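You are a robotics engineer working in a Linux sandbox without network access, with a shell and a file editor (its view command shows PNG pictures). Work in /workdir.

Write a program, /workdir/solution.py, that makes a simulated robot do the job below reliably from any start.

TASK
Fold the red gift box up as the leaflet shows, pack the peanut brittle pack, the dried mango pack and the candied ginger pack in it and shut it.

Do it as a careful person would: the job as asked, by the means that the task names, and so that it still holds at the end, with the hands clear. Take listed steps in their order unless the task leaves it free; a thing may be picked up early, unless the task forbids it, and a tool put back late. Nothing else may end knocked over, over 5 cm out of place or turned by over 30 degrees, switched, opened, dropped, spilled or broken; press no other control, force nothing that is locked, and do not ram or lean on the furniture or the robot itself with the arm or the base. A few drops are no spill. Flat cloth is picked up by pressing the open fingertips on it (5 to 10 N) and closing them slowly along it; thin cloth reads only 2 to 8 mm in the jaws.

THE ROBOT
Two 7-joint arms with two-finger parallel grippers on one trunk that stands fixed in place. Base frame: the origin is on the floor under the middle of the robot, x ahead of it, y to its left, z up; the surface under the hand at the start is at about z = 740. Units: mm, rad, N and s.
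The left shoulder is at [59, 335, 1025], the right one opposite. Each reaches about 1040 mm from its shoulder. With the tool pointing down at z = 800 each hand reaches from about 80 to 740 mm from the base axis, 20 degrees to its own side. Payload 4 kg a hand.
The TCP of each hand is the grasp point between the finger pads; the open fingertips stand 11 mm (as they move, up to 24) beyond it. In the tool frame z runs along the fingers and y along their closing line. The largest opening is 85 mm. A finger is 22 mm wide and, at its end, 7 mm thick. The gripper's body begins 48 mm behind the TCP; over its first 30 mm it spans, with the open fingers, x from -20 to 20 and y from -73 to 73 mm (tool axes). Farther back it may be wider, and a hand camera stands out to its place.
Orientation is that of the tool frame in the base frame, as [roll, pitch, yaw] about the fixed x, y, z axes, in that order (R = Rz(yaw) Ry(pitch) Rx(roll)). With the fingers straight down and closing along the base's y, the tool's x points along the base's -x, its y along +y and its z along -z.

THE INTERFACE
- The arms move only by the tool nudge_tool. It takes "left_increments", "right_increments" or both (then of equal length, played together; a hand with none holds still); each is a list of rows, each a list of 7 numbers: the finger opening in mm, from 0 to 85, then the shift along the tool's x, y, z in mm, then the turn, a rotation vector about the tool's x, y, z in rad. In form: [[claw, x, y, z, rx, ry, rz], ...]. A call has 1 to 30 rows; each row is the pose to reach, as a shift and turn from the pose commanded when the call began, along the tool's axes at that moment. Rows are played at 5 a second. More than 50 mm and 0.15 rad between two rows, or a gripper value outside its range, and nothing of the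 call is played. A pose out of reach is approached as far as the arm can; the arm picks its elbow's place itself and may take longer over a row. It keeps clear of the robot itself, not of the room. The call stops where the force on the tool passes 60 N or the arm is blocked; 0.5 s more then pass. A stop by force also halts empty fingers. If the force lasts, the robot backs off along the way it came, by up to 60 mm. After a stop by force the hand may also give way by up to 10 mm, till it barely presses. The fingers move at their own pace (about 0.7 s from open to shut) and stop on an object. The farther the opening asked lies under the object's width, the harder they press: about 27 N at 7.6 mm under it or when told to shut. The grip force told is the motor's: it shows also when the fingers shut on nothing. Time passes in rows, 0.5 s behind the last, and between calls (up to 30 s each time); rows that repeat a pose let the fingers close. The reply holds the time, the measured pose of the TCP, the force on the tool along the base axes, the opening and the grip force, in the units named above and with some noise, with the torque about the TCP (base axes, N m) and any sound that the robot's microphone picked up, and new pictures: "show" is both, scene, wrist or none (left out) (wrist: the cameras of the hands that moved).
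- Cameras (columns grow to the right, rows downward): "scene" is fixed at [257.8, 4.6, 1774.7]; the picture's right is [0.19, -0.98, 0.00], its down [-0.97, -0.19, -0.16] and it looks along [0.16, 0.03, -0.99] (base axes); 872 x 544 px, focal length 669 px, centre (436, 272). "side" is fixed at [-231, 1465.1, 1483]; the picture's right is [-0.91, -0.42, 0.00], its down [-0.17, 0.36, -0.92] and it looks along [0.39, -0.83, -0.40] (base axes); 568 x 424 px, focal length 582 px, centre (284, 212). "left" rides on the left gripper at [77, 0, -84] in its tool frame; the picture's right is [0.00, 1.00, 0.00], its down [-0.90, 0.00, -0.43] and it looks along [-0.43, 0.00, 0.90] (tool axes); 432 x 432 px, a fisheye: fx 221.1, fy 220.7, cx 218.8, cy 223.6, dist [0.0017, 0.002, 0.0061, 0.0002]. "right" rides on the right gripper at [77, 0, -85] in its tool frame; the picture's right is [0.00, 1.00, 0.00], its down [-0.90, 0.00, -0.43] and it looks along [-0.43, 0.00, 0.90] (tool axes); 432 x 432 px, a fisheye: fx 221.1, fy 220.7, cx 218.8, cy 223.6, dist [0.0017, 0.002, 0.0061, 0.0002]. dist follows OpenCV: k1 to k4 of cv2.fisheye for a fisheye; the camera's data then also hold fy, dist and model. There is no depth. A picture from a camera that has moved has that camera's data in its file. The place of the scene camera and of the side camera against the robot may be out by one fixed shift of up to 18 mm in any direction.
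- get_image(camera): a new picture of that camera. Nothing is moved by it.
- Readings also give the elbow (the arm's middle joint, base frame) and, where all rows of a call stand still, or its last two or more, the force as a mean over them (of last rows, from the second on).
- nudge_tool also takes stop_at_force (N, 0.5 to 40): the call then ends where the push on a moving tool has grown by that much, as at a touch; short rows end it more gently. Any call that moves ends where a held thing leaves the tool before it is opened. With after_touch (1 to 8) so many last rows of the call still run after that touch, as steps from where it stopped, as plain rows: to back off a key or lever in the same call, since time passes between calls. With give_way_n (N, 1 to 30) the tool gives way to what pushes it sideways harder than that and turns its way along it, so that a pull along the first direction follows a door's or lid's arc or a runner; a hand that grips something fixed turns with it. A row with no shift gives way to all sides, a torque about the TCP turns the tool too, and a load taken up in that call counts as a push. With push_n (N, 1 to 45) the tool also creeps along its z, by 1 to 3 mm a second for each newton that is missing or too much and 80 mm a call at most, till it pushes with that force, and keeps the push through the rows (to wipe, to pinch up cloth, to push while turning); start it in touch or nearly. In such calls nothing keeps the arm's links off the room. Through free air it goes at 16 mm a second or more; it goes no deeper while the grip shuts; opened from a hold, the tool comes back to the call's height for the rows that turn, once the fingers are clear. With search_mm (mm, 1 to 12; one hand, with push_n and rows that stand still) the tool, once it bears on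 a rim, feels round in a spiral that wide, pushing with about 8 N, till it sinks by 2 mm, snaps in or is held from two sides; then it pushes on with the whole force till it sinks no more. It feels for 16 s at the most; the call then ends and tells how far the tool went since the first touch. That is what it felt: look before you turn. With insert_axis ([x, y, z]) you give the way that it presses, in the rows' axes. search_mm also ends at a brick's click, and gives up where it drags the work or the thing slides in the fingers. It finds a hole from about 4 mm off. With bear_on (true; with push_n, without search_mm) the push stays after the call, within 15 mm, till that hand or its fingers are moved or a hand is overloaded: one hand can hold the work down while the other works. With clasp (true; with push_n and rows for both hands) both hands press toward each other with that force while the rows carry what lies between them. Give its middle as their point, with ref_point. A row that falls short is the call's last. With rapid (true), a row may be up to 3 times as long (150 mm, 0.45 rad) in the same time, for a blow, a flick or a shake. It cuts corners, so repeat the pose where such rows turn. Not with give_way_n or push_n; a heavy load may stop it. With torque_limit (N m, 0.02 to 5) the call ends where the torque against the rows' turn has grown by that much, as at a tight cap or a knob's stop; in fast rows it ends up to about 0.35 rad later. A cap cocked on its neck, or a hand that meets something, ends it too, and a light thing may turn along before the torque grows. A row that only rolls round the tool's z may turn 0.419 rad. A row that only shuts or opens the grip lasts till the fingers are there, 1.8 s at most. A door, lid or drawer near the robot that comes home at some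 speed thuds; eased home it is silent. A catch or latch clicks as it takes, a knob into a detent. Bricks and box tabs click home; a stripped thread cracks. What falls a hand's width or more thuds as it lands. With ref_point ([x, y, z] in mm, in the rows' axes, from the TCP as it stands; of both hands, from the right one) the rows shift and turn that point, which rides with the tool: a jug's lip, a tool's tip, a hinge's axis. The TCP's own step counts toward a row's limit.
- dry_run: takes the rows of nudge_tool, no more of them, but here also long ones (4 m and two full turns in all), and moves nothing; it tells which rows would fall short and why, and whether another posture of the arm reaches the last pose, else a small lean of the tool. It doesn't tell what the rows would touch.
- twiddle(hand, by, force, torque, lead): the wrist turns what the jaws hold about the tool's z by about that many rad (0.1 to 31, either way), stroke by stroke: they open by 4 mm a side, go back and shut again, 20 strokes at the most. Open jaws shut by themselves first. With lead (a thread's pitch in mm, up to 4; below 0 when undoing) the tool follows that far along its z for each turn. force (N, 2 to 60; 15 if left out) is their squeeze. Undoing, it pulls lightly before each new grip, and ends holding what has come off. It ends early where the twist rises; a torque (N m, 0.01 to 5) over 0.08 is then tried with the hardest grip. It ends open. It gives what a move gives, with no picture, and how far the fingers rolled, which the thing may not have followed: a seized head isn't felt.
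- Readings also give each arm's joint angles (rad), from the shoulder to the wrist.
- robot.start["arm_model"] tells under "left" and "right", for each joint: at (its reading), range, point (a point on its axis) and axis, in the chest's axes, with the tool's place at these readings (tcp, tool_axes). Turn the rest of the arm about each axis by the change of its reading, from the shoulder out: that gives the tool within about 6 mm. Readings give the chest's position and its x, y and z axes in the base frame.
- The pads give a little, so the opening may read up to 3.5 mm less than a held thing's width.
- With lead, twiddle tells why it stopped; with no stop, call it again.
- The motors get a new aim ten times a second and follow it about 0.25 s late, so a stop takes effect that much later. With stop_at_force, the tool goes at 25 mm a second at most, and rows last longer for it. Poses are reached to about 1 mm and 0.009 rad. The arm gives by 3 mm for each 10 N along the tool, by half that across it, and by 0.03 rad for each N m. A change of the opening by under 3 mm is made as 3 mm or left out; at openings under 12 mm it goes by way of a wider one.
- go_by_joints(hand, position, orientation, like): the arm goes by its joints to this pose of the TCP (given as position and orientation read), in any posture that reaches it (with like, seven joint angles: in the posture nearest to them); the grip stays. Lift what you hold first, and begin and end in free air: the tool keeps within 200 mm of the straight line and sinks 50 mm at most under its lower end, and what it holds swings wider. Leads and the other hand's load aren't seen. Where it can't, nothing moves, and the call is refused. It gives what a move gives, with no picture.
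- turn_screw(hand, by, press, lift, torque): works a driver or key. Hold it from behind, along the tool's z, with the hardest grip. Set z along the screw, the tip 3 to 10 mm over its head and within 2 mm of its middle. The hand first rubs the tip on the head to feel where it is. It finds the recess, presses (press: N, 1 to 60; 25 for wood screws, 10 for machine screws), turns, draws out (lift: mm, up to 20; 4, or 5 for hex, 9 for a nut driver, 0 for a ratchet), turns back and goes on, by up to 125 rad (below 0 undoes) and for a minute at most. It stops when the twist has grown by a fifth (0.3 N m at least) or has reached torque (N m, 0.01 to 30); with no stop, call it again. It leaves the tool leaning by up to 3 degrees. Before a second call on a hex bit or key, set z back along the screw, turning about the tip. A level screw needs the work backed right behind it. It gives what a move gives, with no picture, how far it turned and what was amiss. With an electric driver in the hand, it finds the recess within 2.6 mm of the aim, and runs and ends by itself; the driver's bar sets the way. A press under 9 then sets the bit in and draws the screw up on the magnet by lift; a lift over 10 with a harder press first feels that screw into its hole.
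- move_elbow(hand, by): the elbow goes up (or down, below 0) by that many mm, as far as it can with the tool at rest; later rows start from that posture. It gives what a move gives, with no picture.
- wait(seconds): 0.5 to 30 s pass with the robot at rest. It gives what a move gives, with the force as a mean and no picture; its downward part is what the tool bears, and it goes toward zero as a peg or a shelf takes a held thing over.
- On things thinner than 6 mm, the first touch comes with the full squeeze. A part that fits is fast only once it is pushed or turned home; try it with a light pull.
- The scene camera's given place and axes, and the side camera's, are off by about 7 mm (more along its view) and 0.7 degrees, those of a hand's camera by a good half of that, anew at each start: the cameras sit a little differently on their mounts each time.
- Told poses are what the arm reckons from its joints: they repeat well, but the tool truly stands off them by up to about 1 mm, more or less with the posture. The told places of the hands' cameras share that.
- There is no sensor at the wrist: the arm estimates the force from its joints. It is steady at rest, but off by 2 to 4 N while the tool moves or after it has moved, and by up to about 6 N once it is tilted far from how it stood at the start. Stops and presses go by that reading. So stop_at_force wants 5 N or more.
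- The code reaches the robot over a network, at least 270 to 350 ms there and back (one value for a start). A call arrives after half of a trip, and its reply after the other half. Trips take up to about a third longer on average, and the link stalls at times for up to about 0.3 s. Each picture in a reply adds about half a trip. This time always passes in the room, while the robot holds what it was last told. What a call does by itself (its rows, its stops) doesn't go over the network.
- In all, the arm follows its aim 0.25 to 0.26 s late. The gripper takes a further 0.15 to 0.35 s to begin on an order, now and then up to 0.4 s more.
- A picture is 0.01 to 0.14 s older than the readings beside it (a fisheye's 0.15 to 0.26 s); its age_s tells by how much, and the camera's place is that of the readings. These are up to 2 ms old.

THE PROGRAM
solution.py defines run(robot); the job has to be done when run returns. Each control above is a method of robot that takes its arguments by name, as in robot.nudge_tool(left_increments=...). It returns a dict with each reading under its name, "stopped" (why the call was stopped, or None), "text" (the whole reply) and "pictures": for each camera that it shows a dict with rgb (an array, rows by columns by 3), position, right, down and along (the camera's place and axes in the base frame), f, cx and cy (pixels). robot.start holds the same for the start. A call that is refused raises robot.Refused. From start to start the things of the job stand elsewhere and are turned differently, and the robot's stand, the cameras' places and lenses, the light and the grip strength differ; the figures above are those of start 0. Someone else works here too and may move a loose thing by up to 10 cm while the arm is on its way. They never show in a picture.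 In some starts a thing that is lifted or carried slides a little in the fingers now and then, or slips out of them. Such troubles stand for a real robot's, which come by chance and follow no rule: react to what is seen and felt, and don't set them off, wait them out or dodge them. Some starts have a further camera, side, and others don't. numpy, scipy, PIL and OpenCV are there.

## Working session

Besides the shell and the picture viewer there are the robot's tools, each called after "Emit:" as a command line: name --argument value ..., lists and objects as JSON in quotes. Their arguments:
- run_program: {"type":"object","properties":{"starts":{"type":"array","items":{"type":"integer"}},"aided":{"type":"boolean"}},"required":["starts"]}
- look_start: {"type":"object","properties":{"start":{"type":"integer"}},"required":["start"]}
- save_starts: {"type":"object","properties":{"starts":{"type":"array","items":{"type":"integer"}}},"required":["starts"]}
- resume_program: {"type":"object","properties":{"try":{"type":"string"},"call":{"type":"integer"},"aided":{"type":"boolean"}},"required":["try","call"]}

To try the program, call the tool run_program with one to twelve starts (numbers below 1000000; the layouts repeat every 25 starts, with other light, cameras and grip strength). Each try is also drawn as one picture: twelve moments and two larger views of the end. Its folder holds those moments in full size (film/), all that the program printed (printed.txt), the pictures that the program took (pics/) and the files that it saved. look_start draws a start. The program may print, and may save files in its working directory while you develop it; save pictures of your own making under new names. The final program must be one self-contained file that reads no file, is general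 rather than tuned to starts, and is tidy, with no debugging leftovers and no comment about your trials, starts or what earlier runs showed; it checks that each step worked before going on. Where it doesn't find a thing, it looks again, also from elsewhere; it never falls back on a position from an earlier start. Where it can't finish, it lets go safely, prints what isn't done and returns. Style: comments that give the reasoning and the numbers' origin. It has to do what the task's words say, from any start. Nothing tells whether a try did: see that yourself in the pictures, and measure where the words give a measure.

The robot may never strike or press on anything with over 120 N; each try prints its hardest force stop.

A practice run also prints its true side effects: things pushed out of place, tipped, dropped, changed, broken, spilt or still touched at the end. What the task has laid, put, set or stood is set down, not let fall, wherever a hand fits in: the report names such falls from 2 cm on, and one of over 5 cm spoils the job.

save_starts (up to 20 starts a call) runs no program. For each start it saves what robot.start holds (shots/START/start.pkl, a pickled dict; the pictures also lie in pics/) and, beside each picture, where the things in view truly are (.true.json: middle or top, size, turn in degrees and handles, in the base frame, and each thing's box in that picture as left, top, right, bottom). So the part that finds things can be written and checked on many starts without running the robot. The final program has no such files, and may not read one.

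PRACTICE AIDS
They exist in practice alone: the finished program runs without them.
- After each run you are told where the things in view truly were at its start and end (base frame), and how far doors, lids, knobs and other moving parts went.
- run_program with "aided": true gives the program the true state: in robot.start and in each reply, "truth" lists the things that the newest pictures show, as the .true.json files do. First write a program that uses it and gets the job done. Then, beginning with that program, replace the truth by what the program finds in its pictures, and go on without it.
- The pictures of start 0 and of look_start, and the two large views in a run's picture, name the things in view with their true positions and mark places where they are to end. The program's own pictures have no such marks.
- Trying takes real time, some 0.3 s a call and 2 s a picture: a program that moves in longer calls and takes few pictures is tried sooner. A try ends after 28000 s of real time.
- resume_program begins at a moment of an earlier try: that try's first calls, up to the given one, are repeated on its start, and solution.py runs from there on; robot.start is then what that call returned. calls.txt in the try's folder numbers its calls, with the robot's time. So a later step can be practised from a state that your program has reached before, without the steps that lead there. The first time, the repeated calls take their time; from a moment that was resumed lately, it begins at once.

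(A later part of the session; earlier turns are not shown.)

View /workdir/scratch/m.png

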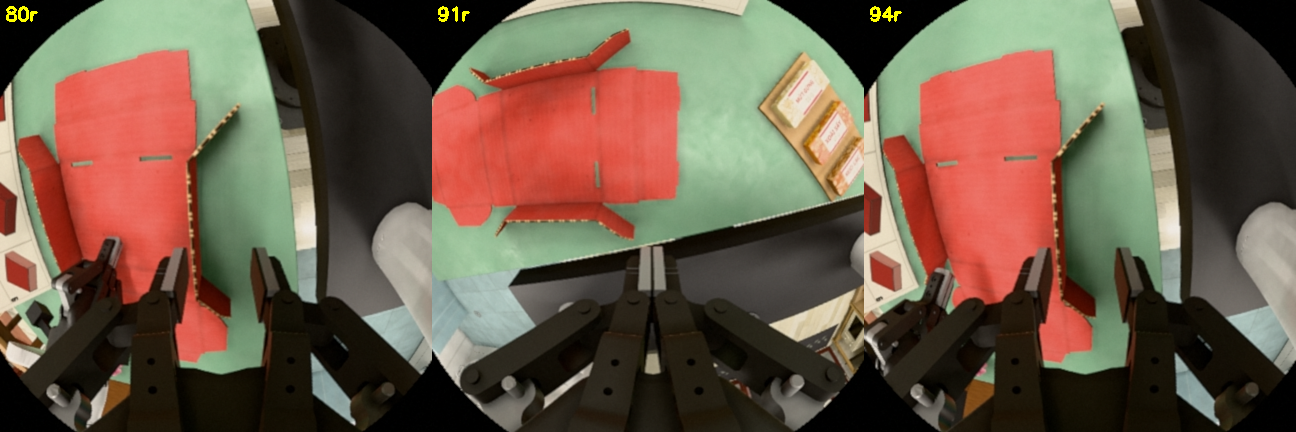

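```bash
cd /workdir && ls && wc -l src/* && cat src/a_head.py src/b_card.py
```

```text
__pycache__
dev
pics
runs
scratch
shots
solution.py
src
start0
   36 src/a_head.py
   57 src/b_card.py
  156 src/c_vision.py
  155 src/d_packs.py
  124 src/e_arms.py
  206 src/f_job.py
  235 src/g_fold.py
  179 src/h_pack.py
  109 src/i_lid.py
 1257 total
"""Folds the red gift box, packs the three packs into it and shuts it. Units: mm, N, degrees."""
import re

import cv2
import numpy as np
from scipy.optimize import least_squares
from scipy.spatial.transform import Rotation

HANDS = ('left', 'right')
TABLE = 740.0                     # height of the table top
UP = np.array([0.0, 0.0, 1.0])


class Upset(Exception):
    """A move was stopped or things are not as they were seen: look again and begin the step anew."""


class Failed(Exception):
    """A step did not work, even when it was tried again."""


def sin(angle):
    return np.sin(np.radians(angle))


def cos(angle):
    return np.cos(np.radians(angle))


def turn(axis, angle):
    return Rotation.from_rotvec(np.radians(angle) * np.asarray(axis, float)).as_matrix()


def wrap(angle, period=360):
    return (angle + period / 2) % period - period / 2


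# ---------------------------------------------------------------------------- the card
# Box frame: origin on the table under the middle of the base, x away from the robot, y toward
# the front wall (the lid lies at -y). The sizes are measured on the flat blank; it is 3 thick
# and bends about its mid-plane.
SKIN = 1.5


def both_halves(half):
    """Outline of a panel that is symmetric in x, from its corners at x > 0."""
    return half + [(-x, y) for x, y in half[::-1]]


# name: parent, a point of its crease, the direction in which it lies from there, convex outline
PANELS = {
    'base': (None, None, None, both_halves([(91.5, -74.1), (91.5, 74.1)])),
    'front wall': ('base', (0, 74.1), (0, 1), both_halves([(92.5, 74.1), (92.5, 122.2)])),
    'wall top': ('front wall', (0, 122.2), (0, 1), both_halves([(88.5, 122.2), (88.5, 129.2)])),
    'inner wall': ('wall top', (0, 129.2), (0, 1), both_halves([(88.5, 129.2), (85.5, 175.5)])),
    'back wall': ('base', (0, -74.1), (0, -1), both_halves([(92.5, -122.2), (92.5, -74.1)])),
    'lid': ('back wall', (0, -122.2), (0, -1), both_halves([(87.5, -260.1), (87.5, -122.2)])),
    'flap': ('lid', (0, -260.1), (0, -1), both_halves([(70, -299), (82, -260.1)])),
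}
ENDS = {1: 'far', -1: 'near'}
for _sx, _end in ENDS.items():
    for _name, _parent, _hinge, _out, _outline in (
            ('side', 'base', (91.5, 0), (1, 0), [(91.5, -70.8), (139.7, -70.8), (139.7, 70.8), (91.5, 70.8)]),
            ('front ear', _end + ' side', (0, 70.8), (0, 1),
             [(94.5, 70.8), (137.5, 70.8), (137.5, 111), (127, 131), (94.5, 131)]),
            ('back ear', _end + ' side', (0, -70.8), (0, -1),
             [(94.5, -126), (127, -126), (137.5, -106), (137.5, -70.8), (94.5, -70.8)]),
            ('wing', 'lid', (87, 0), (1, 0),
             [(87, -252), (127, -238), (127, -172), (120, -155), (110, -140), (100, -131), (87, -128)])):
        PANELS[_end + ' ' + _name] = (_parent, (_sx * _hinge[0], _hinge[1]), (_sx * _out[0], _out[1]),
                                      [(_sx * x, y) for x, y in _outline])
CREASES = [name for name in PANELS if name != 'base']
# Extra corners along the last edge give every outline seven, so that all fit into one array.
OUTLINES = {name: np.r_[p[3][:-1], np.linspace(p[3][-1], p[3][0], 8 - len(p[3]), endpoint=False)]
            for name, p in PANELS.items()}


def folded(angles):
    """Corners of both faces of every panel in the box frame, with the creases at these angles."""
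    place, faces = {None: (np.eye(3), np.zeros(3))}, []
    for name, (parent, hinge, out, _) in PANELS.items():
        rotation, shift = place[parent]
        if parent:
            x, y = out
            c, s = cos(angles[name]) - 1, sin(angles[name])
            bend = np.array([[1 + c * x * x, 0, -s * x], [0, 1 + c * y * y, -s * y], [s * x, s * y, 1 + c]])
            pivot = np.array([*hinge, SKIN])
            rotation, shift = rotation @ bend, shift + rotation @ (pivot - bend @ pivot)
        place[name] = rotation, shift
        flat = OUTLINES[name] @ rotation[:, :2].T + shift
        faces += [flat, flat + 2 * SKIN * rotation[:, 2]]
    return np.array(faces)
```

```bash
cd /workdir && cat src/e_arms.py src/f_job.py
```

```text
# ---------------------------------------------------------------------------- moving
# A pose is [x, y, z, heading, lean x, lean y, opening]: the fingers point down with the camera
# toward the heading, then the back of the hand is leant over by the lean.
TIP = 6.5                         # half the thickness of the shut fingers at their ends
STIFFNESS = 1.6                   # N/mm with which the arm holds the fingertips sideways
SHOULDERS = {'left': np.array([59, 335, 1025]), 'right': np.array([59, -335, 1025])}


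def attitude(heading, lean):
    c, s = cos(heading), sin(heading)
    return turn([-lean[1], lean[0], 0], 1) @ np.array([[c, s, 0], [s, -c, 0], [0, 0, -1]])


def tip_pose(tip, heading=0, lean=(0, 0), opening=0, aside=0):
    """The pose that has the fingertips' middle, or a point aside of it on the closing line, at tip."""
    beyond = np.interp(opening, [0, 20, 45, 65, 85], [24, 23.5, 21, 17, 11])
    return np.r_[tip - attitude(heading, lean) @ [0, aside, beyond], heading, lean, opening]


def raised(pose, by):
    return pose + [0, 0, by, 0, 0, 0, 0]


def spare_reach(hand, wrists):
    """How far the wrist's centre is inside the shell, 243 to 730 from the shoulder, that it can reach."""
    distance = np.linalg.norm(wrists - SHOULDERS[hand], axis=-1)
    return np.minimum(distance - 243, 730 - distance)


class Arms:
    """Plays ways of poses on both arms and keeps what the robot last reported."""

    def __init__(self, robot):
        self.robot, self.reply, self.clicks = robot, robot.start, 0
        self.mounts = {hand: np.zeros(6) for hand in HANDS}
        self.aim = {hand: np.zeros(7) for hand in HANDS}
        self.aim = {hand: self.measured(hand) for hand in HANDS}

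    def measured(self, hand):
        axes = Rotation.from_euler('xyz', self.reply[hand + '_orientation']).as_matrix()
        back, heading = -axes[:, 2], self.aim[hand][3]
        lean = back[:2] / (np.hypot(*back[:2]) + 1e-9) * np.degrees(np.arccos(min(back[2], 1)))
        camera = turn([-lean[1], lean[0], 0], -1) @ axes[:, 0]
        heading += wrap(np.degrees(np.arctan2(camera[1], camera[0])) - heading)
        return np.r_[self.reply[hand + '_position'], heading, lean, np.clip(self.reply[hand + '_opening'], 0, 85)]

    def force(self, hand):
        return np.array(self.reply[hand + '_contact_force'], float)

    def view(self, hand):
        return View(self.robot.get_image(camera=hand)['pictures'][hand], self.mounts[hand])

    def wait(self, seconds):
        self.reply = self.robot.wait(seconds=seconds)

    def unwind(self, hand, position):
        """Goes to heading 0 by the joints, elbow up: from there the wrist can roll 140 either way."""
        pose = np.r_[position, 0, 0, 0, self.aim[hand][6]]
        self.reply = self.robot.go_by_joints(
            hand=hand, position=pose[:3].tolist(), like=[0, 0.4, 0, 1.5, 0, 1.3, 0],
            orientation=Rotation.from_matrix(attitude(0, (0, 0))).as_euler('xyz').tolist())
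        self.aim[hand] = pose

    def path(self, hand, way, step):
        """The way cut into rows of at most step mm and 8 degrees."""
        path = [self.aim[hand]]
        for goal in way:
            change = goal - path[-1]
            count = max(np.linalg.norm(change[:3]) / step, (abs(change[3]) + np.hypot(*change[4:6])) / 8, 1)
            path += [np.r_[pose[:6], goal[6]] for pose in np.linspace(path[-1], goal, int(count + 1.999))[1:]]
        return path[1:]

    def rows(self, hand, path):
        aim = self.aim[hand]
        back = attitude(aim[3], aim[4:6]).T
        return [np.r_[pose[6], back @ (pose[:3] - aim[:3]),
                      Rotation.from_matrix(back @ attitude(pose[3], pose[4:6])).as_rotvec()].tolist() for pose in path]

    def go(self, ways, step=45, carrying=False, **options):
        """Moves the hands along their ways together. A stop raises Upset."""
        while any(ways.values()):
            paths = {hand: self.path(hand, way, step) for hand, way in ways.items() if way}
            # At 8 degrees a row, 20 rows stay under the half turn that a rotation vector can tell.
            turning = any(abs(pose[3] - self.aim[hand][3]) > 160 for hand in paths for pose in paths[hand][:30])
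            count = min(max(map(len, paths.values())), 20 if turning else 30)
            played = {hand: (path + path[-1:] * count)[:count] for hand, path in paths.items()}
            self.reply = self.robot.nudge_tool(
                **{hand + '_increments': self.rows(hand, path) for hand, path in played.items()}, **options)
            self.clicks += self.reply['text'].count('click')
            stopped, ways = self.reply['stopped'], {hand: path[count:] for hand, path in paths.items()}
            for hand in HANDS:
                path = paths.get(hand, [self.aim[hand]])
                self.aim[hand] = path[:count][-1].copy()
                # A stop makes the measured pose the commanded one, for a hand that stood still too.
                if stopped or hand + ' hand out of reach' in self.reply['text']:
                    self.aim[hand][:6] = self.measured(hand)[:6]
                # Card that slides off a pad is reported like a lost load; then the way just goes on.
                slid = re.search(r'row (\d+).*held thing left', stopped or '')
                if slid and not carrying:
                    ways[hand] = path[int(slid.group(1)):] or path[-1:]
            if stopped and (carrying or not slid):
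                raise Upset(stopped)

    def move(self, hand, way, **options):
        self.go({hand: way}, **options)

    def settle(self):
        """In free air a hand must be where it is aimed; if it is not, the aim has been lost track of."""
        for hand in HANDS:
            if np.abs(self.measured(hand) - self.aim[hand])[:6].max() > 2.5:
                self.aim[hand][:6] = self.measured(hand)[:6]

    def lift_off(self, height, hands=HANDS):
        """Takes the load off the hands where they stand, then raises them straight up."""
        ways = {}
        for hand in hands:
            pose = np.r_[self.measured(hand)[:6], self.aim[hand][6]]
            if pose[2] < height:
                ways[hand] = [raised(pose, 6), raised(pose, height - pose[2])]
                if hand == 'left' and pose[5] > 0:    # leant toward the room's wall, it rights itself on the way
                    ways[hand][-1][5] /= 2
        self.go(ways)


# ---------------------------------------------------------------------------- the job
def along(angle):
    return np.array([cos(angle), sin(angle)])


def on_inner_wall(wall, curl, radius, off=0):
    """(y, z) at radius from the inner wall's crease and off its mid-plane, outward.
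    wall: the front wall's angle; curl: that of its two top creases together."""
    return ([74.1, SKIN] + 48.1 * along(wall) + 7 * along(wall + curl / 2)
            + radius * along(wall + curl) + off * along(wall + curl - 90))


def on_lid(wall, lid, radius, off=0):
    """(y, z) at radius from the lid's crease and off its mid-plane, outward. wall: the back wall's angle."""
    return [-74.1, SKIN] + (48.1 * along(wall) + radius * along(wall + lid) + off * along(wall + lid - 90)) * [-1, 1]


class Workplace:
    """Knows where the box is, and has the moves that several steps share."""
    # Spots in the box frame that must be free table: on the near side and at both ends a finger
    # slides in under the card's edge, on the far side the knuckles must stay off the leaflet.
    FREE = np.array([(-162, -25, 0), (-149, -192, 0), (0, 205, 0), (0, 270, 0), (90, 185, 0), (-90, 185, 0), (0, -335, 0),
                     (75, -310, 0), (-75, -310, 0), (190, 25, 0), (174, -192, 0), (172, 85, 0), (172, -85, 0)])
    UNDER = grid(np.arange(-100, 101, 50), np.arange(-290, 171, 46), 0).reshape(-1, 3)
    # The wrists' outermost places in the box frame, of the front hand and of the back hand.
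    WRISTS = (np.array([(103, 147, 335), (-103, 147, 335), (35, 435, 260), (50, -34, 300), (-50, -34, 300)]),
              np.array([(-103, -147, 335), (-108, -90, 330), (155, -192, 330), (-155, -192, 330), (0, -335, 330),
                        (0, -150, 520), (0, -460, 290)]))

    def __init__(self, robot):
        self.arms = Arms(robot)
        self.box = self.table = self.board = self.front = self.back = None

    def at(self, tip, heading=0, lean=(0, 0), opening=0, toward=(0, 0), thick=0):
        """A pose from box-frame terms. With toward, it is the pad of the jaw on that side, or the point
        thick behind it, that comes to tip."""
        flat = self.box.axes[:2, :2]
        heading, lean = self.box.pose[2] + self.box.mirror * heading, flat @ lean
        side = np.sign(attitude(heading, lean)[:2, 1] @ flat @ toward)
        return tip_pose(self.box.to_room(tip), heading, lean, opening, side * (opening / 2 + thick))

    def lag(self, hand):
        """How far the hand is held back from its aim, in the box frame."""
        return (self.arms.measured(hand) - self.arms.aim[hand])[:3] @ self.box.axes

    def survey(self):
        """Finds the blank, the table's free room and the packs, and calibrates the hand cameras on the blank."""
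        arms = self.arms
        arms.lift_off(1070)                           # over the leaflet's top
        for hand, y in zip(HANDS, (300, -180)):
            arms.unwind(hand, (440, y, 1060))
        for x, y in ((440, 60), (440, 60), (360, 160), (520, -60)):
            arms.go({hand: [np.array([x, y + dy, 1060, 0, 0, 0, 85.0])] for hand, dy in zip(HANDS, (240, -240))})
            views = [arms.view(hand) for hand in HANDS]
            box = search_box(views, [Box(0, 0, yaw, mirror) for mirror in (1, -1) for yaw in (-60, -20, 20, 60)])
            if box is None or box.cost(views) > 0.45:
                continue
            # Seen from three headings, a camera's own error cannot pass for a shift of the blank.
            middle = box.to_room((0, -60, 0))
            for z, heading in ((930, 90), (860, 0), (900, -90)):
                arms.go({hand: [np.array([middle[0] - 20, middle[1] + dy, z, heading, 0, 0, 85])]
                         for hand, dy in zip(HANDS, (190, -190))})
                views += [arms.view(hand) for hand in HANDS]
            box = box.fitted(views, mounts=list(arms.mounts.values()))
            if max(box.cost([view]) for view in views) < 0.2:     # else it was moved between the views
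                box.pose[2] = wrap(box.pose[2])
                if abs(box.pose[2]) > 90:
                    box = Box(*box.pose[:2], wrap(box.pose[2], 180), -box.mirror)
                self.box, self.table = box, TableMap(views, box)
                self.front, self.back = HANDS[::box.mirror]
                self.board = find_board(views[3], views[1])
                return
            for mount in arms.mounts.values():
                mount[:] = 0
        raise Failed('the flat box was not found')

    def look(self, *outcomes, views=None):
        """Fits the box to new pictures from both hands and returns how far it has moved.
        outcomes: crease angles that the last action may have left, the likeliest first."""
        views = views or [self.arms.view(hand) for hand in HANDS]
        guesses = [Box(*self.box.pose, self.box.mirror, {**self.box.angles, **outcome}) for outcome in (*outcomes, {})]
        creases = [name for name in CREASES if any(name in outcome for outcome in outcomes)]
        fits = [guess.fitted(views, creases) for guess in guesses]
        if min(fit.cost(views) for fit in fits) > 0.25:
            for guess in guesses:                     # it is not where it was
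                turned = [Box(*guess.pose + [0, 0, by], guess.mirror, guess.angles) for by in (0, -30, 30)]
                found = search_box(views, turned)
                fits += [found.fitted(views, creases)] if found else []
        # A fold that is hidden in the outline fits either way; then the likelier outcome stands.
        costs = [fit.cost(views) + 0.002 * k for k, fit in enumerate(fits)]
        if min(costs) > 0.4:
            raise Upset('the box is not to be made out')
        before, self.box = self.box, fits[np.argmin(costs)]
        return np.abs(self.box.to_room(self.FREE) - before.to_room(self.FREE)).max()

    def check_unmoved(self):
        """A last look before the hands come down; small shifts are simply followed."""
        if self.look() > 15:
            raise Upset('the box was moved')

    def stand_back(self, height=190, spread=140):
        """Both hands go up and to where their cameras see all of the box."""
        self.arms.lift_off(TABLE + height - 40)
        self.arms.go({hand: [self.at((-60, y, height))] * 2 for hand, y in ((self.front, spread), (self.back, -spread - 30))})
        self.arms.settle()

    def slack(self, places, yaw):
        """By how many mm the box, set at each of these places, would have the room that the work needs."""
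        axes, middles = Box(0, 0, yaw, self.box.mirror).axes, np.c_[places, [TABLE] * len(places)][:, None]
        room = [self.table.clearance(middles + np.r_[self.FREE, self.UNDER] @ axes.T),
                spare_reach(self.front, middles + self.WRISTS[0] @ axes.T),
                spare_reach(self.back, middles + self.WRISTS[1] @ axes.T),
                spare_reach('right', middles + [(60, -110, 315)]),          # setting the packs down
                # The table's left end stands close to the room's wall, and the wrist is some 110 thick.
                self.table.left_end - 40 - (middles + np.concatenate(self.WRISTS) @ axes.T)[..., 1]]
        room += [np.max(self.reach_for_side(sx, middles, axes), axis=0) for sx in ENDS]
        return np.concatenate(room, axis=1).min(1)

    def reach_for_side(self, sx, middles, axes):
        """Either hand can fold a side: the spare reach of the front hand and of the back hand."""
        return [spare_reach(hand, middles + axes @ (sx * 176, y, 330)) for hand, y in ((self.front, 25), (self.back, -25))]

    def make_room(self, tolerance=10):
        """Slides the card to the nearest place where it can be worked on, if it is not in one."""
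        shifts = grid(np.arange(-200, 201, 4), np.arange(-250, 251, 10), 0).reshape(-1, 3)[:, :2]
        for _ in range(3):
            options = []
            for yaw in self.table.yaw + np.arange(-15, 16, 3):
                slack = self.slack(self.box.pose[:2] + shifts, yaw)
                merit = np.minimum(slack, 14) - 0.02 * (np.hypot(*shifts.T) + 4 * abs(yaw - self.box.pose[2]))
                options.append((merit.max(), slack[merit.argmax()], *shifts[merit.argmax()], yaw - self.box.pose[2]))
            _, best, *change = max(options)
            if self.slack(self.box.pose[None, :2], self.box.pose[2])[0] >= min(best, 6) - tolerance:
                return
            self.slide(np.array(change))

    def slide(self, change):
        """Drags the card with two fingers that press about 15 N each."""
        def fingers(*heights):
            return {hand: [self.at((0, y, z)) for z in heights] for hand, y in ((self.front, 20), (self.back, -215))}

        self.arms.go(fingers(110, 70))
        self.check_unmoved()
        self.arms.go(fingers(10, -5, -5))
        # The arms give by some 5 mm before the card follows.
        start, change = self.box.pose, change * (1 + 5 / max(np.hypot(*change[:2]), 10))
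        ways = {hand: [] for hand in HANDS}
        for part in np.linspace(0.1, 1, 10):
            self.box.pose = start + change * part
            for hand, way in fingers(-5).items():
                ways[hand] += way
        self.arms.go(ways, step=25)
        self.stand_back()
        self.look()

    def press(self, hand, pose, force):
        """Presses down with about this force and returns the force felt. pose(depth) is aimed that far under
        the surface. With its posture the arm is 1 to 4.5 N/mm stiff, so the depth is felt for. Much more
        than 30 of it counts as a blocked arm."""
        arms, depth = self.arms, 8
        arms.move(hand, [pose(-7)])
        free = arms.force(hand)
        for _ in range(3):
            arms.move(hand, [pose(depth)] * 2, step=10)
            felt = arms.force(hand) - free
            if felt[2] > force - 4 or depth >= 31:
                break
            depth = min(depth + (force - felt[2]) / max(felt[2] / max(self.lag(hand)[2], 1), 1.2), 31)
        dbg('press depth %.0f' % depth, felt, self.lag(hand))  # DEV
        return felt

    def hold(self, hand, spot, other_way, push=(0, 0), height=3, force=35):
        """Pins the card down at spot while the other hand goes its way to the work.
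        push: the force that the work will put on the card."""
        arms, other, side = self.arms, HANDS[hand == 'left'], 1 if hand == self.front else -1

        def above(z, back=0):                         # leant by 28 degrees, out of the other hand's way
            return self.at((spot[0], spot[1] + side * back, z + 3), 0, (0, side * 28))

        arms.go({hand: [above(120, 20), above(height + 70)], other: other_way})
        self.check_unmoved()
        felt = self.press(hand, lambda depth: above(height - depth, max(depth / 4, 0)), force)
        # Pressing down bends the arm sideways too. Take that force off and lean against half the push.
        shift = (felt[:2] - self.box.axes[:2, :2] @ push / 2) / STIFFNESS
        arms.move(hand, [arms.aim[hand] + np.r_[shift, 0, 0, 0, 0, 0]] * 2)
        if spot[1] < PANELS['lid'][1][1]:             # under the finger the lid lies flat
            self.box.angles.update({'back wall': 0, 'lid': 0})
        self.look()

    def step(self, name, act, done, *outcomes, height=190):
        """Acts and looks until done() holds. act gets the number of earlier attempts."""
        for attempt in range(5):
            try:
                act(attempt)
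            except Upset as upset:
                print(f'{name}: {upset}')
            try:
                self.stand_back(height)
                self.look(*outcomes)
                if done():
                    return
            except Upset as upset:
                print(f'{name}: {upset}')
        raise Failed(name)
```

```bash
cd /workdir && cat src/g_fold.py src/i_lid.py
```

```text
class Folding(Workplace):
    """The folds. A crease keeps about 0.6 of the angle that it was bent to beyond 12 degrees, and
    0.66 if it is held there for some seconds, so every fold is bent well past its angle."""

    def lift_edge(self, hand, pad, length, attempt, to=55):
        """Breaks a crease. The card lies too flat to get under, so a pad is pressed against its cut edge
        and takes it up by friction. pad(u, z): the pose that has the pad u out from the crease."""
        arms, out = self.arms, (pad(1, 0) - pad(0, 0))[:3] @ self.box.axes
        arms.move(hand, [pad(length + 8, 6), *[pad(length + 8, -0.5)] * 2, pad(length + 5, -1.5)], step=12)
        free, u = arms.force(hand), length - 10
        for _ in range(3):
            arms.move(hand, [pad(u, -2)] * 2, step=12)
            # The force that is read and the one that the arm's give tells are each some 3 N off.
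            push = ((arms.force(hand) - free) @ self.box.axes + STIFFNESS * self.lag(hand)) @ out / 2
            dbg('lift', hand, 'u %.0f F %.0f lag %.1f' % (length - u, (arms.force(hand) - free) @ self.box.axes @ out, self.lag(hand) @ out))  # DEV
            missing = 13 + 1.5 * attempt - push
            if missing < 1:
                break
            u -= min(missing / STIFFNESS + 0.5, 5)
        radius = length - self.lag(hand) @ out
        crease = u - radius                           # where the crease is by feel
        arms.move(hand, [pad(crease + radius * cos(a), radius * sin(a) - 2) for a in np.linspace(0, to, 12)[1:]])
        lifted = self.lag(hand) @ (out * cos(to) + UP * sin(to)) > 2.5      # the edge still bears on the pad
        arms.move(hand, [pad(crease + (length + 4) * cos(to * 0.7), length * sin(to * 0.75)),
                         pad(crease + length + 8, length * sin(to * 0.5)), pad(crease + length + 8, 4)], step=14)
        if not lifted:
            raise Upset('the edge slid off the pad')

    def pad(self, hinge, out, heading):
        """Poses for lift_edge. The hand leans outward so that its other jaw stays off the card."""
        return lambda u, z: self.at((*(hinge + out * u), z + 1), heading, out * 8, 36, out)

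    def fold_panel(self, name, hand, hinge, heading, spot, length, top, attempt, dwell=5, lean=0):
        """Bends a flat panel up and over to the angle top while the other hand holds the card at spot."""
        arms, hinge, out = self.arms, np.array(hinge, float), np.array(PANELS[name][2], float)
        pad = self.pad(hinge, out, heading)
        self.hold(HANDS[hand == 'left'], spot, [pad(length + 8, 130), pad(length + 8, 105)], -9 * out)
        arms.move(hand, [pad(length + 8, 15)])
        if self.box.angles[name] < 15:
            self.lift_edge(hand, pad, length, attempt)

        def finger(u, z):                             # the back of the shut fingers, facing the crease
            return self.at((*(hinge + out * u), z), heading, out * lean, 0, -out, TIP)

        def face(angle):
            return finger(*(along(angle) * (length - 9) + SKIN * along(angle - 90) + [0, SKIN]))

        def edge(angle, down=0):
            return finger(*(along(angle) * length + SKIN * along(angle - 90) + [down / 5 - 5, SKIN - down]))

        if name.endswith('side'):
            # From 127 degrees on, the ears meet the flat walls and have to be bent back: that takes
            # 15 N, for which the fingertips move out to the edge.
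            over = [face(100), face(110), face(120), (face(130) + edge(130)) / 2, edge(138), edge(149)]
            last = [edge(top), edge(top, 8), edge(top, 8)]
        else:
            over = [face(angle) for angle in np.linspace(100, top, 7)]
            last = over[-1:]
        low = 3 + 13 * sin(lean)
        under = [finger(length + 10, 32)] * 4 + [finger(length + 8, low), finger(length - 2, low)]
        up = [finger(*(along(a) * (length - 9 + max(3.5 - a / 10, 0)))) for a in (15, 25, 35, 45, 55, 65, 77, 90)]
        arms.move(hand, under + up + over + last, step=14)
        arms.wait(dwell)
        # Let go slowly: a crease that snaps back overshoots and sticks some degrees lower.
        arms.move(hand, over[::-1] + [face(angle) for angle in np.linspace(96, 70, 9)]
                  + [finger(26, length - 9), finger(28, 75)], step=14)

    def fold_sides(self):
        for sx, end in ENDS.items():
            name = end + ' side'

            def act(attempt):
                self.make_room(4 if sx == 1 else 10)
                front, back = self.reach_for_side(sx, self.box.to_room((0, 0, 0)), self.box.axes)
                hand, sy = (self.front, 1) if front > back else (self.back, -1)
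                self.fold_panel(name, hand, (sx * 91.5, sy * 25), sy * 90, (-sx * 20, -sy * 30), 48.2, 160, attempt)

            # Bending the side so far leaves its ears splayed outward.
            ears = {f'{end} {wall} ear': -40 for wall in ('front', 'back')}
            self.step('folding the ' + name, act, lambda: self.box.angles[name] > 72,
                      {name: 83, **ears}, {name: 30})

    def fold_ears(self):
        """A finger sweeps each ear round its upright crease, to 150 degrees and slowly back."""
        for sy, wall, hand, holder, spot in ((-1, 'back', self.back, self.front, (20, 30)),
                                             (1, 'front', self.front, self.back, (0, -48))):
            names = {sx: f'{ENDS[sx]} {wall} ear' for sx in (sy, -sy)}

            def finger(sx, angle, z=12):
                # 44 out from the crease, and off the card by what the 22 x 18 fingertips measure that way
                off = SKIN + 9 * abs(cos(angle)) + 11 * abs(sin(angle))
                x, y = [92.5, 70.8] + 44 * along(angle + 90) + off * along(angle)
                return self.at((sx * x, sy * y, z), 90 * sy, (-6 * sx, 12 * sy))

            def act(_):
                self.make_room()
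                todo = [sx for sx in names if self.box.angles[names[sx]] < 50]
                self.hold(holder, spot, [finger(todo[0], -62, 120), finger(todo[0], -62, 90)], (0, -4 * sy))
                for sx in todo:
                    self.arms.move(hand, [finger(sx, -62, 90), finger(sx, -62)])
                    self.arms.move(hand, [finger(sx, a) for a in (*np.linspace(-62, 150, 16), 150)], step=25)
                    self.arms.wait(1)
                    self.arms.move(hand, [finger(sx, a) for a in np.linspace(150, 35, 8)] + [finger(sx, 35, 87)], step=30)

            self.step(f'folding the {wall} ears in', act, lambda: all(self.box.angles[n] >= 50 for n in names.values()),
                      {**dict.fromkeys(names.values(), 82), 'far side': 88, 'near side': 88},
                      *[{name: 82} for name in names.values()])

    def raise_front_wall(self, attempt):
        """Pushed, the strip would only bend at its weakest crease. So its edge is lifted, pinched and pulled
        up taut, which breaks the front wall's crease and leaves the strip standing at about 40 degrees."""
        arms, hand, pad = self.arms, self.front, self.pad(np.array([0, 125.5]), np.array([0, 1]), 0)
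        self.make_room()
        self.hold(self.back, (0, -48), [pad(58, 120), pad(58, 90)], (0, -8))
        if self.box.angles['wall top'] + self.box.angles['inner wall'] < 13:
            arms.move(hand, [pad(58, 20)])
            self.lift_edge(hand, pad, 50, attempt, to=65)

        def jaws(wall, curl, opening=0, radius=28, back=(0, 0)):
            return self.at((0, *(on_inner_wall(wall, curl, radius) + back)), 0, (0, 90 - wall - curl), opening)

        arms.move(hand, [jaws(0, 40, 36, back=(30, 35))])
        arms.move(hand, [jaws(0, 40, 36, back=(28, 0)), jaws(0, 40, 36), *[jaws(0, 40)] * 5], step=12)
        self.peek('pinched', hand)  # DEV
        if arms.reply[hand + '_opening'] < 1.5:
            raise Upset('the inner wall is not in the fingers')
        arms.move(hand, [jaws(wall, 40 - wall / 4, radius=30) for wall in np.linspace(0, 80, 14)])
        self.peek('pulled', hand)  # DEV
        arms.wait(3)
        arms.move(hand, [jaws(wall, 20) for wall in np.linspace(76, 40, 7)]
                  + [jaws(40, 20, opening) for opening in (10, 10, 30, 30)] + [jaws(40, 20, 30, 75)], step=20)

    def roll_inner_wall(self):
        """Brings the front wall upright and the inner wall down, till both stand between the jaws."""
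        angles = self.box.angles

        def inner_jaw(wall, curl):
            lean, point = np.clip(180 - wall - curl, 0, 55), on_inner_wall(wall, curl, 38, SKIN)
            if wall + curl < 125:                     # still pushing with the jaw's back
                point += 7 * along(-lean)
            return self.at((35, *point), 0, (0, lean), 50 if wall + curl <= 180 else 77 - point[0], (0, -1))

        def outer_jaw(y, z, lean, opening):
            return self.at((35, y, z), 0, (0, lean), opening, (0, 1))

        if angles['wall top'] + angles['inner wall'] < 70:
            # The inner jaw pushes the strip up, then draws the inner wall over and down.
            way = [inner_jaw(40, 22) + np.r_[self.box.axes @ back, 0, 0, 0, 0] for back in ((0, 25, 25), (0, 12, -5))]
            way += [inner_jaw(45 + 10 * k, 25 + 3 * k) for k in range(5)]
            way += [inner_jaw(89, curl) for curl in (44, 52, 60, 70, 80, 90, 100, 110, 120, 120, 128, 128, 136, 136, 144, 144)]
        elif angles['front wall'] < 80:
            # It has been down and has sprung open: the outer jaw pushes the wall up, the inner one swings down.
            way = [outer_jaw(*pose) for pose in ((135, 70, 50, 55), (122, 22, 50, 55), (77, 27, 50, 55), (77, 27, 30, 52),
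                                                 (77, 26, 21, 48), (77, 25, 12, 44), (77, 24, 6, 38), (77, 23, 0, 33))]
        else:
            way = [outer_jaw(80, 80, 0, 40), outer_jaw(80, 23, 0, 40)]
        self.arms.move(self.front, way[:1])
        self.arms.move(self.front, way[1:] + [outer_jaw(76.5, 20, 0, opening) for opening in (27, 22, 17, 13) for _ in range(3)],
                       step=14)

    def click_tabs(self):
        """Pinched shut, the inner wall stands over its slots but too high. The other hand presses on the
        wall top with some 35 N, and as the pinch eases the wall slips down and its two tabs click home."""
        arms = self.arms

        def pinch(*openings, z=20):
            arms.move(self.front, [self.at((35, 70.6, z), opening=opening) for opening in openings for _ in range(4)])

        def presser(y, z):
            return self.at((-62, y, z), -90, (-8, -30))

        pinch(0)
        self.peek('tight %.1f' % arms.reply[self.front + '_opening'], self.front)  # DEV
        arms.lift_off(TABLE + 80, [self.back])
        arms.move(self.back, [presser(-10, 100), presser(71, 80)])
        for attempt in range(3):
            if arms.clicks >= 2:
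                break
            if attempt:                               # the tabs may stand on the base: draw them up, then in
                arms.move(self.back, [presser(71, 64)], step=10)
                pinch(0)
                pinch(0, z=23)
                pinch(0)
            self.press(self.back, lambda depth: presser(71, 57 - depth), 40)
            self.peek('pressed %.1f' % arms.reply[self.front + '_opening'], self.back)  # DEV
            pinch(12, 12, 15)
            self.peek('eased %.1f' % arms.reply[self.front + '_opening'], self.back)  # DEV
        arms.move(self.back, [presser(71, 64), presser(66, 85), presser(-30, 120)])
        # Wide open, or a wall that is not locked would wedge itself between the jaws and be carried along.
        arms.move(self.front, [self.at((35, y, z), 0, (0, 0), opening, (0, 1)) for y, z, opening in
                               ((80, 20, 24), (84, 20, 40), (90, 22, 65), (100, 24, 85), (104, 50, 85), (108, 90, 85))], step=8)

    def fold_front_wall(self):
        self.step('raising the front wall', self.raise_front_wall, lambda: self.box.angles['front wall'] > 25,
                  {'front wall': 40, 'wall top': 8, 'inner wall': 15}, {'front wall': 1, 'wall top': 5, 'inner wall': 18})
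        self.arms.clicks, rounds = 0, []

        def act(_):
            self.make_room()
            self.hold(self.back, (0, -48), [self.at((35, 180, 140), 0, (0, 30), 50)], (0, -8))
            self.roll_inner_wall()
            self.click_tabs()
            rounds.append(self.arms.clicks)

        def locked():
            """It stands by itself and has clicked; a wall that stays silent is pressed home three times over."""
            angles = self.box.angles
            stands = angles['front wall'] > 80 and angles['wall top'] + angles['inner wall'] > 140
            return stands and (self.arms.clicks >= 2 or len(rounds) >= 3)

        square = {'front wall': 90, 'wall top': 83, 'inner wall': 97,
                  **{f'{end} {part}': 90 for end in ENDS.values() for part in ('side', 'front ear')}}
        self.step('locking the front wall', act, locked, square, {'front wall': 50, 'wall top': 50, 'inner wall': 55})
        self.box.angles.update(square)

    def fold_on_lid(self, name, hinge, heading, spot, length, top, dwell, lean, least):
        def act(attempt):
            self.make_room()
            again = attempt > 0 and self.box.angles[name] > least - 15
            self.fold_panel(name, self.back, hinge, heading, spot, length, top + 5 * again, attempt, dwell + 3 * again, lean)

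        rest = {'back wall': self.box.angles['back wall']} if self.box.angles['back wall'] > 5 else {}
        self.step('folding the ' + name, act, lambda: self.box.angles[name] > least,
                  {name: least + 7, **rest}, {name: 35, **rest})

    def fold_flap(self):
        """The flap is left at about 70, short of square: its spring against the inner wall keeps the lid shut."""
        self.fold_on_lid('flap', (0, -260.1), 0, (0, -148), 39, 133, 5, 15, 60)

    def fold_wings(self):
        """The wings are left just past square, to pass inside the sides."""
        for sx, end in ENDS.items():
            self.fold_on_lid(end + ' wing', (sx * 87, -192), -90, (-sx * 50, -190), 40, 170, 2, 0, 89)


class Job(Packing):
    """The lid, and the whole job."""

    def raise_back_wall(self, _):
        """Pushed from behind, the lid would bend at its own crease first and its wings would meet the
        ears. So the back wall's crease is broken beforehand, by pulling the lid up taut by its flap."""
        arms, hand = self.arms, self.back

        def grip(wall, lean, opening=0, up=14, pull=0):
            return self.at((0, *(on_lid(wall, 0, 137.9 + pull) + up * along(90 - lean))), 0, (0, lean), opening)

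        rest = self.box.angles['back wall'] + 0.74 * self.box.angles['lid']     # as seen from the lower crease
        lean = np.clip(rest + self.box.angles['flap'] - 90, -40, 10)
        self.hold(self.front, (0, -15), [grip(rest, lean, 40, 120), grip(rest, lean, 40, 70)], height=23, force=12)
        arms.move(hand, [grip(rest, lean, 40), *[grip(rest, lean)] * 5], step=25)
        if arms.reply[hand + '_opening'] < 1.5:
            raise Upset('the flap is not in the fingers')
        arms.move(hand, [grip(wall, -5, pull=2) for wall in np.linspace(rest, 88, 15)], step=25)
        self.peek('lifted', hand)  # DEV
        arms.wait(5)
        arms.move(hand, [grip(wall, -5) for wall in np.linspace(84, 15, 12)]
                  + [grip(15, -5, opening) for opening in (8, 8, 15, 15, 30, 30, 60, 60)] + [grip(15, -5, 60, 80)], step=25)

    def shut_lid(self, attempt):
        """The back finger pushes the lid over. The front finger first keeps the box from sliding, then guides
        the flap in behind the inner wall."""
        arms = self.arms

        def pusher(y, z, lean=45):                    # side on, so that its knuckles stay off the table
            return self.at((0, y, z), 90, (0, -lean))

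        def lift(wall):                               # the fingers' side, 12 above their tips, under the lid's end
            return pusher(*(on_lid(wall, 0, 138, SKIN) + 12 * along(-55) - 11 * along(35)), 35)

        def push(wall, lid, radius, lean=45):         # the fingers are 22 wide, and the arm gives by about 5
            return pusher(*on_lid(wall, lid, radius, SKIN + 11 * abs(sin(wall + lid + lean)) - 5 * (lid > 20)), lean)

        def tucker(y, z):                             # (y, z) of the fingertip's corner
            return self.at((0, y - 2.5, z), 0, (0, 45), 0, (0, -1), TIP)

        sprung = self.box.angles['lid'] > 30
        arms.go({self.back: [pusher(-270, 190, 10), pusher(-200 if sprung else -292, 100, 22)],
                 self.front: [self.at((0, 120, 170), 0, (0, 30)), tucker(105, 80)]})
        self.check_unmoved()
        arms.move(self.front, [tucker(88, 42), tucker(76.5, 42)], step=20)
        if sprung:
            # It has been shut and has sprung open. The lid's crease is soft now, so the back wall itself is pushed.
            way = [pusher(-180, 30), pusher(-140, 16, 50)]
            way += [pusher(*on_lid(wall, 0, -12, SKIN + 11 * abs(sin(wall + 50)) - 3), 50) for wall in (40, 55, 70, 80, 90)]
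            way += [pusher(-81, 50), push(90, 45, 8), push(90, 55, 20), push(90, 60, 40)]
        else:
            way = [pusher(-290, 12, 28)] + [lift(wall) for wall in (8, 16, 24, 32, 40, 48)]
            way += [push(54, 8, 118, 40), push(62, 12, 100), push(76, 16, 80), push(87, 22, 65), push(89, 35, 58), push(89, 48, 55)]
        arms.move(self.back, way + [push(90, 58, 55), push(90, 64, 55, 40)], step=18)
        self.peek('lid 66')  # DEV
        # Sliding up the flap as it pushes, the finger's friction holds the lid up while the flap bends.
        arms.move(self.front, [tucker(100, 46), tucker(100, 84), tucker(70, 83), tucker(58, 85)], step=10)
        self.peek('tucked')  # DEV
        # The fingertip then stays just over the wall top and overhangs it, and the flap slides down past it.
        arms.go({self.back: [push(90, lid, 55, 40) for lid in (66, 68, 70, 72, 75, 78, 80, 82, 82)],
                 self.front: [tucker(*spot) for spot in ((58, 81), (58, 76), (58, 71), (58.5, 66), (59, 62), (60, 62),
                                                         (61, 62), (62, 62), (62, 62))]})
        self.peek('lowered')  # DEV
        arms.move(self.front, [tucker(72, 63), tucker(92, 63), tucker(92, 42), tucker(76.5, 42)], step=10)
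        self.peek('entered')  # DEV
        arms.move(self.back, [push(90, lid, radius, 35) for lid, radius in
                              ((86, 55), (88, 55), (87, 70), (87, 95), (90, 95), (93, 95), (95, 95), (95, 95))], step=10)
        self.peek('home')  # DEV
        arms.wait(5)
        arms.go({self.back: [push(90, lid, 95, 35) for lid in (92, 90, 88, 85, 82, 78, 72, 60)],
                 self.front: [tucker(76.5, 42)] * 5 + [tucker(85, 42), tucker(100, 50)]})

    def close_box(self):
        def angle(name):
            return self.box.angles[name]

        def shut():
            if angle('back wall') + angle('lid') < 165:
                return False
            self.stand_back(70, 190)                  # only from low down does a gap show over the walls
            self.look({'back wall': 89, 'lid': 90}, {'back wall': 87, 'lid': 84})
            return angle('back wall') + angle('lid') > 174

        self.step('raising the back wall', self.raise_back_wall, lambda: angle('back wall') + angle('lid') > 9,
                  {'back wall': 17, 'lid': 0, 'flap': 38}, {'back wall': 0, 'lid': 0, 'flap': 65})
        self.fold_flap()                              # the pull has bent it straight
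        self.box.angles.update({f'{end} back ear': 88 for end in ENDS.values()})
        self.step('shutting the lid', self.shut_lid, shut, {'back wall': 88, 'lid': 90, 'flap': 90},
                  {'back wall': 84, 'lid': 72, 'flap': 90}, {'back wall': 78, 'lid': 55, 'flap': 65},
                  {'back wall': 52, 'lid': 50, 'flap': 60}, height=280)

    def steps(self):
        return (self.survey, self.fold_sides, self.fold_ears, self.fold_front_wall, self.fold_wings, self.fold_flap,
                self.pack, self.close_box)


def run(robot):
    job = Job(robot)
    todo = list(job.steps())
    try:
        while todo:
            todo[0]()
            todo.pop(0)
    except (Failed, Upset, robot.Refused) as reason:
        print(f'Stopped at {reason}. Not done:', ', '.join(step.__name__.replace('_', ' ') for step in todo))
        job.put_down()
        job.arms.lift_off(TABLE + 200)
```

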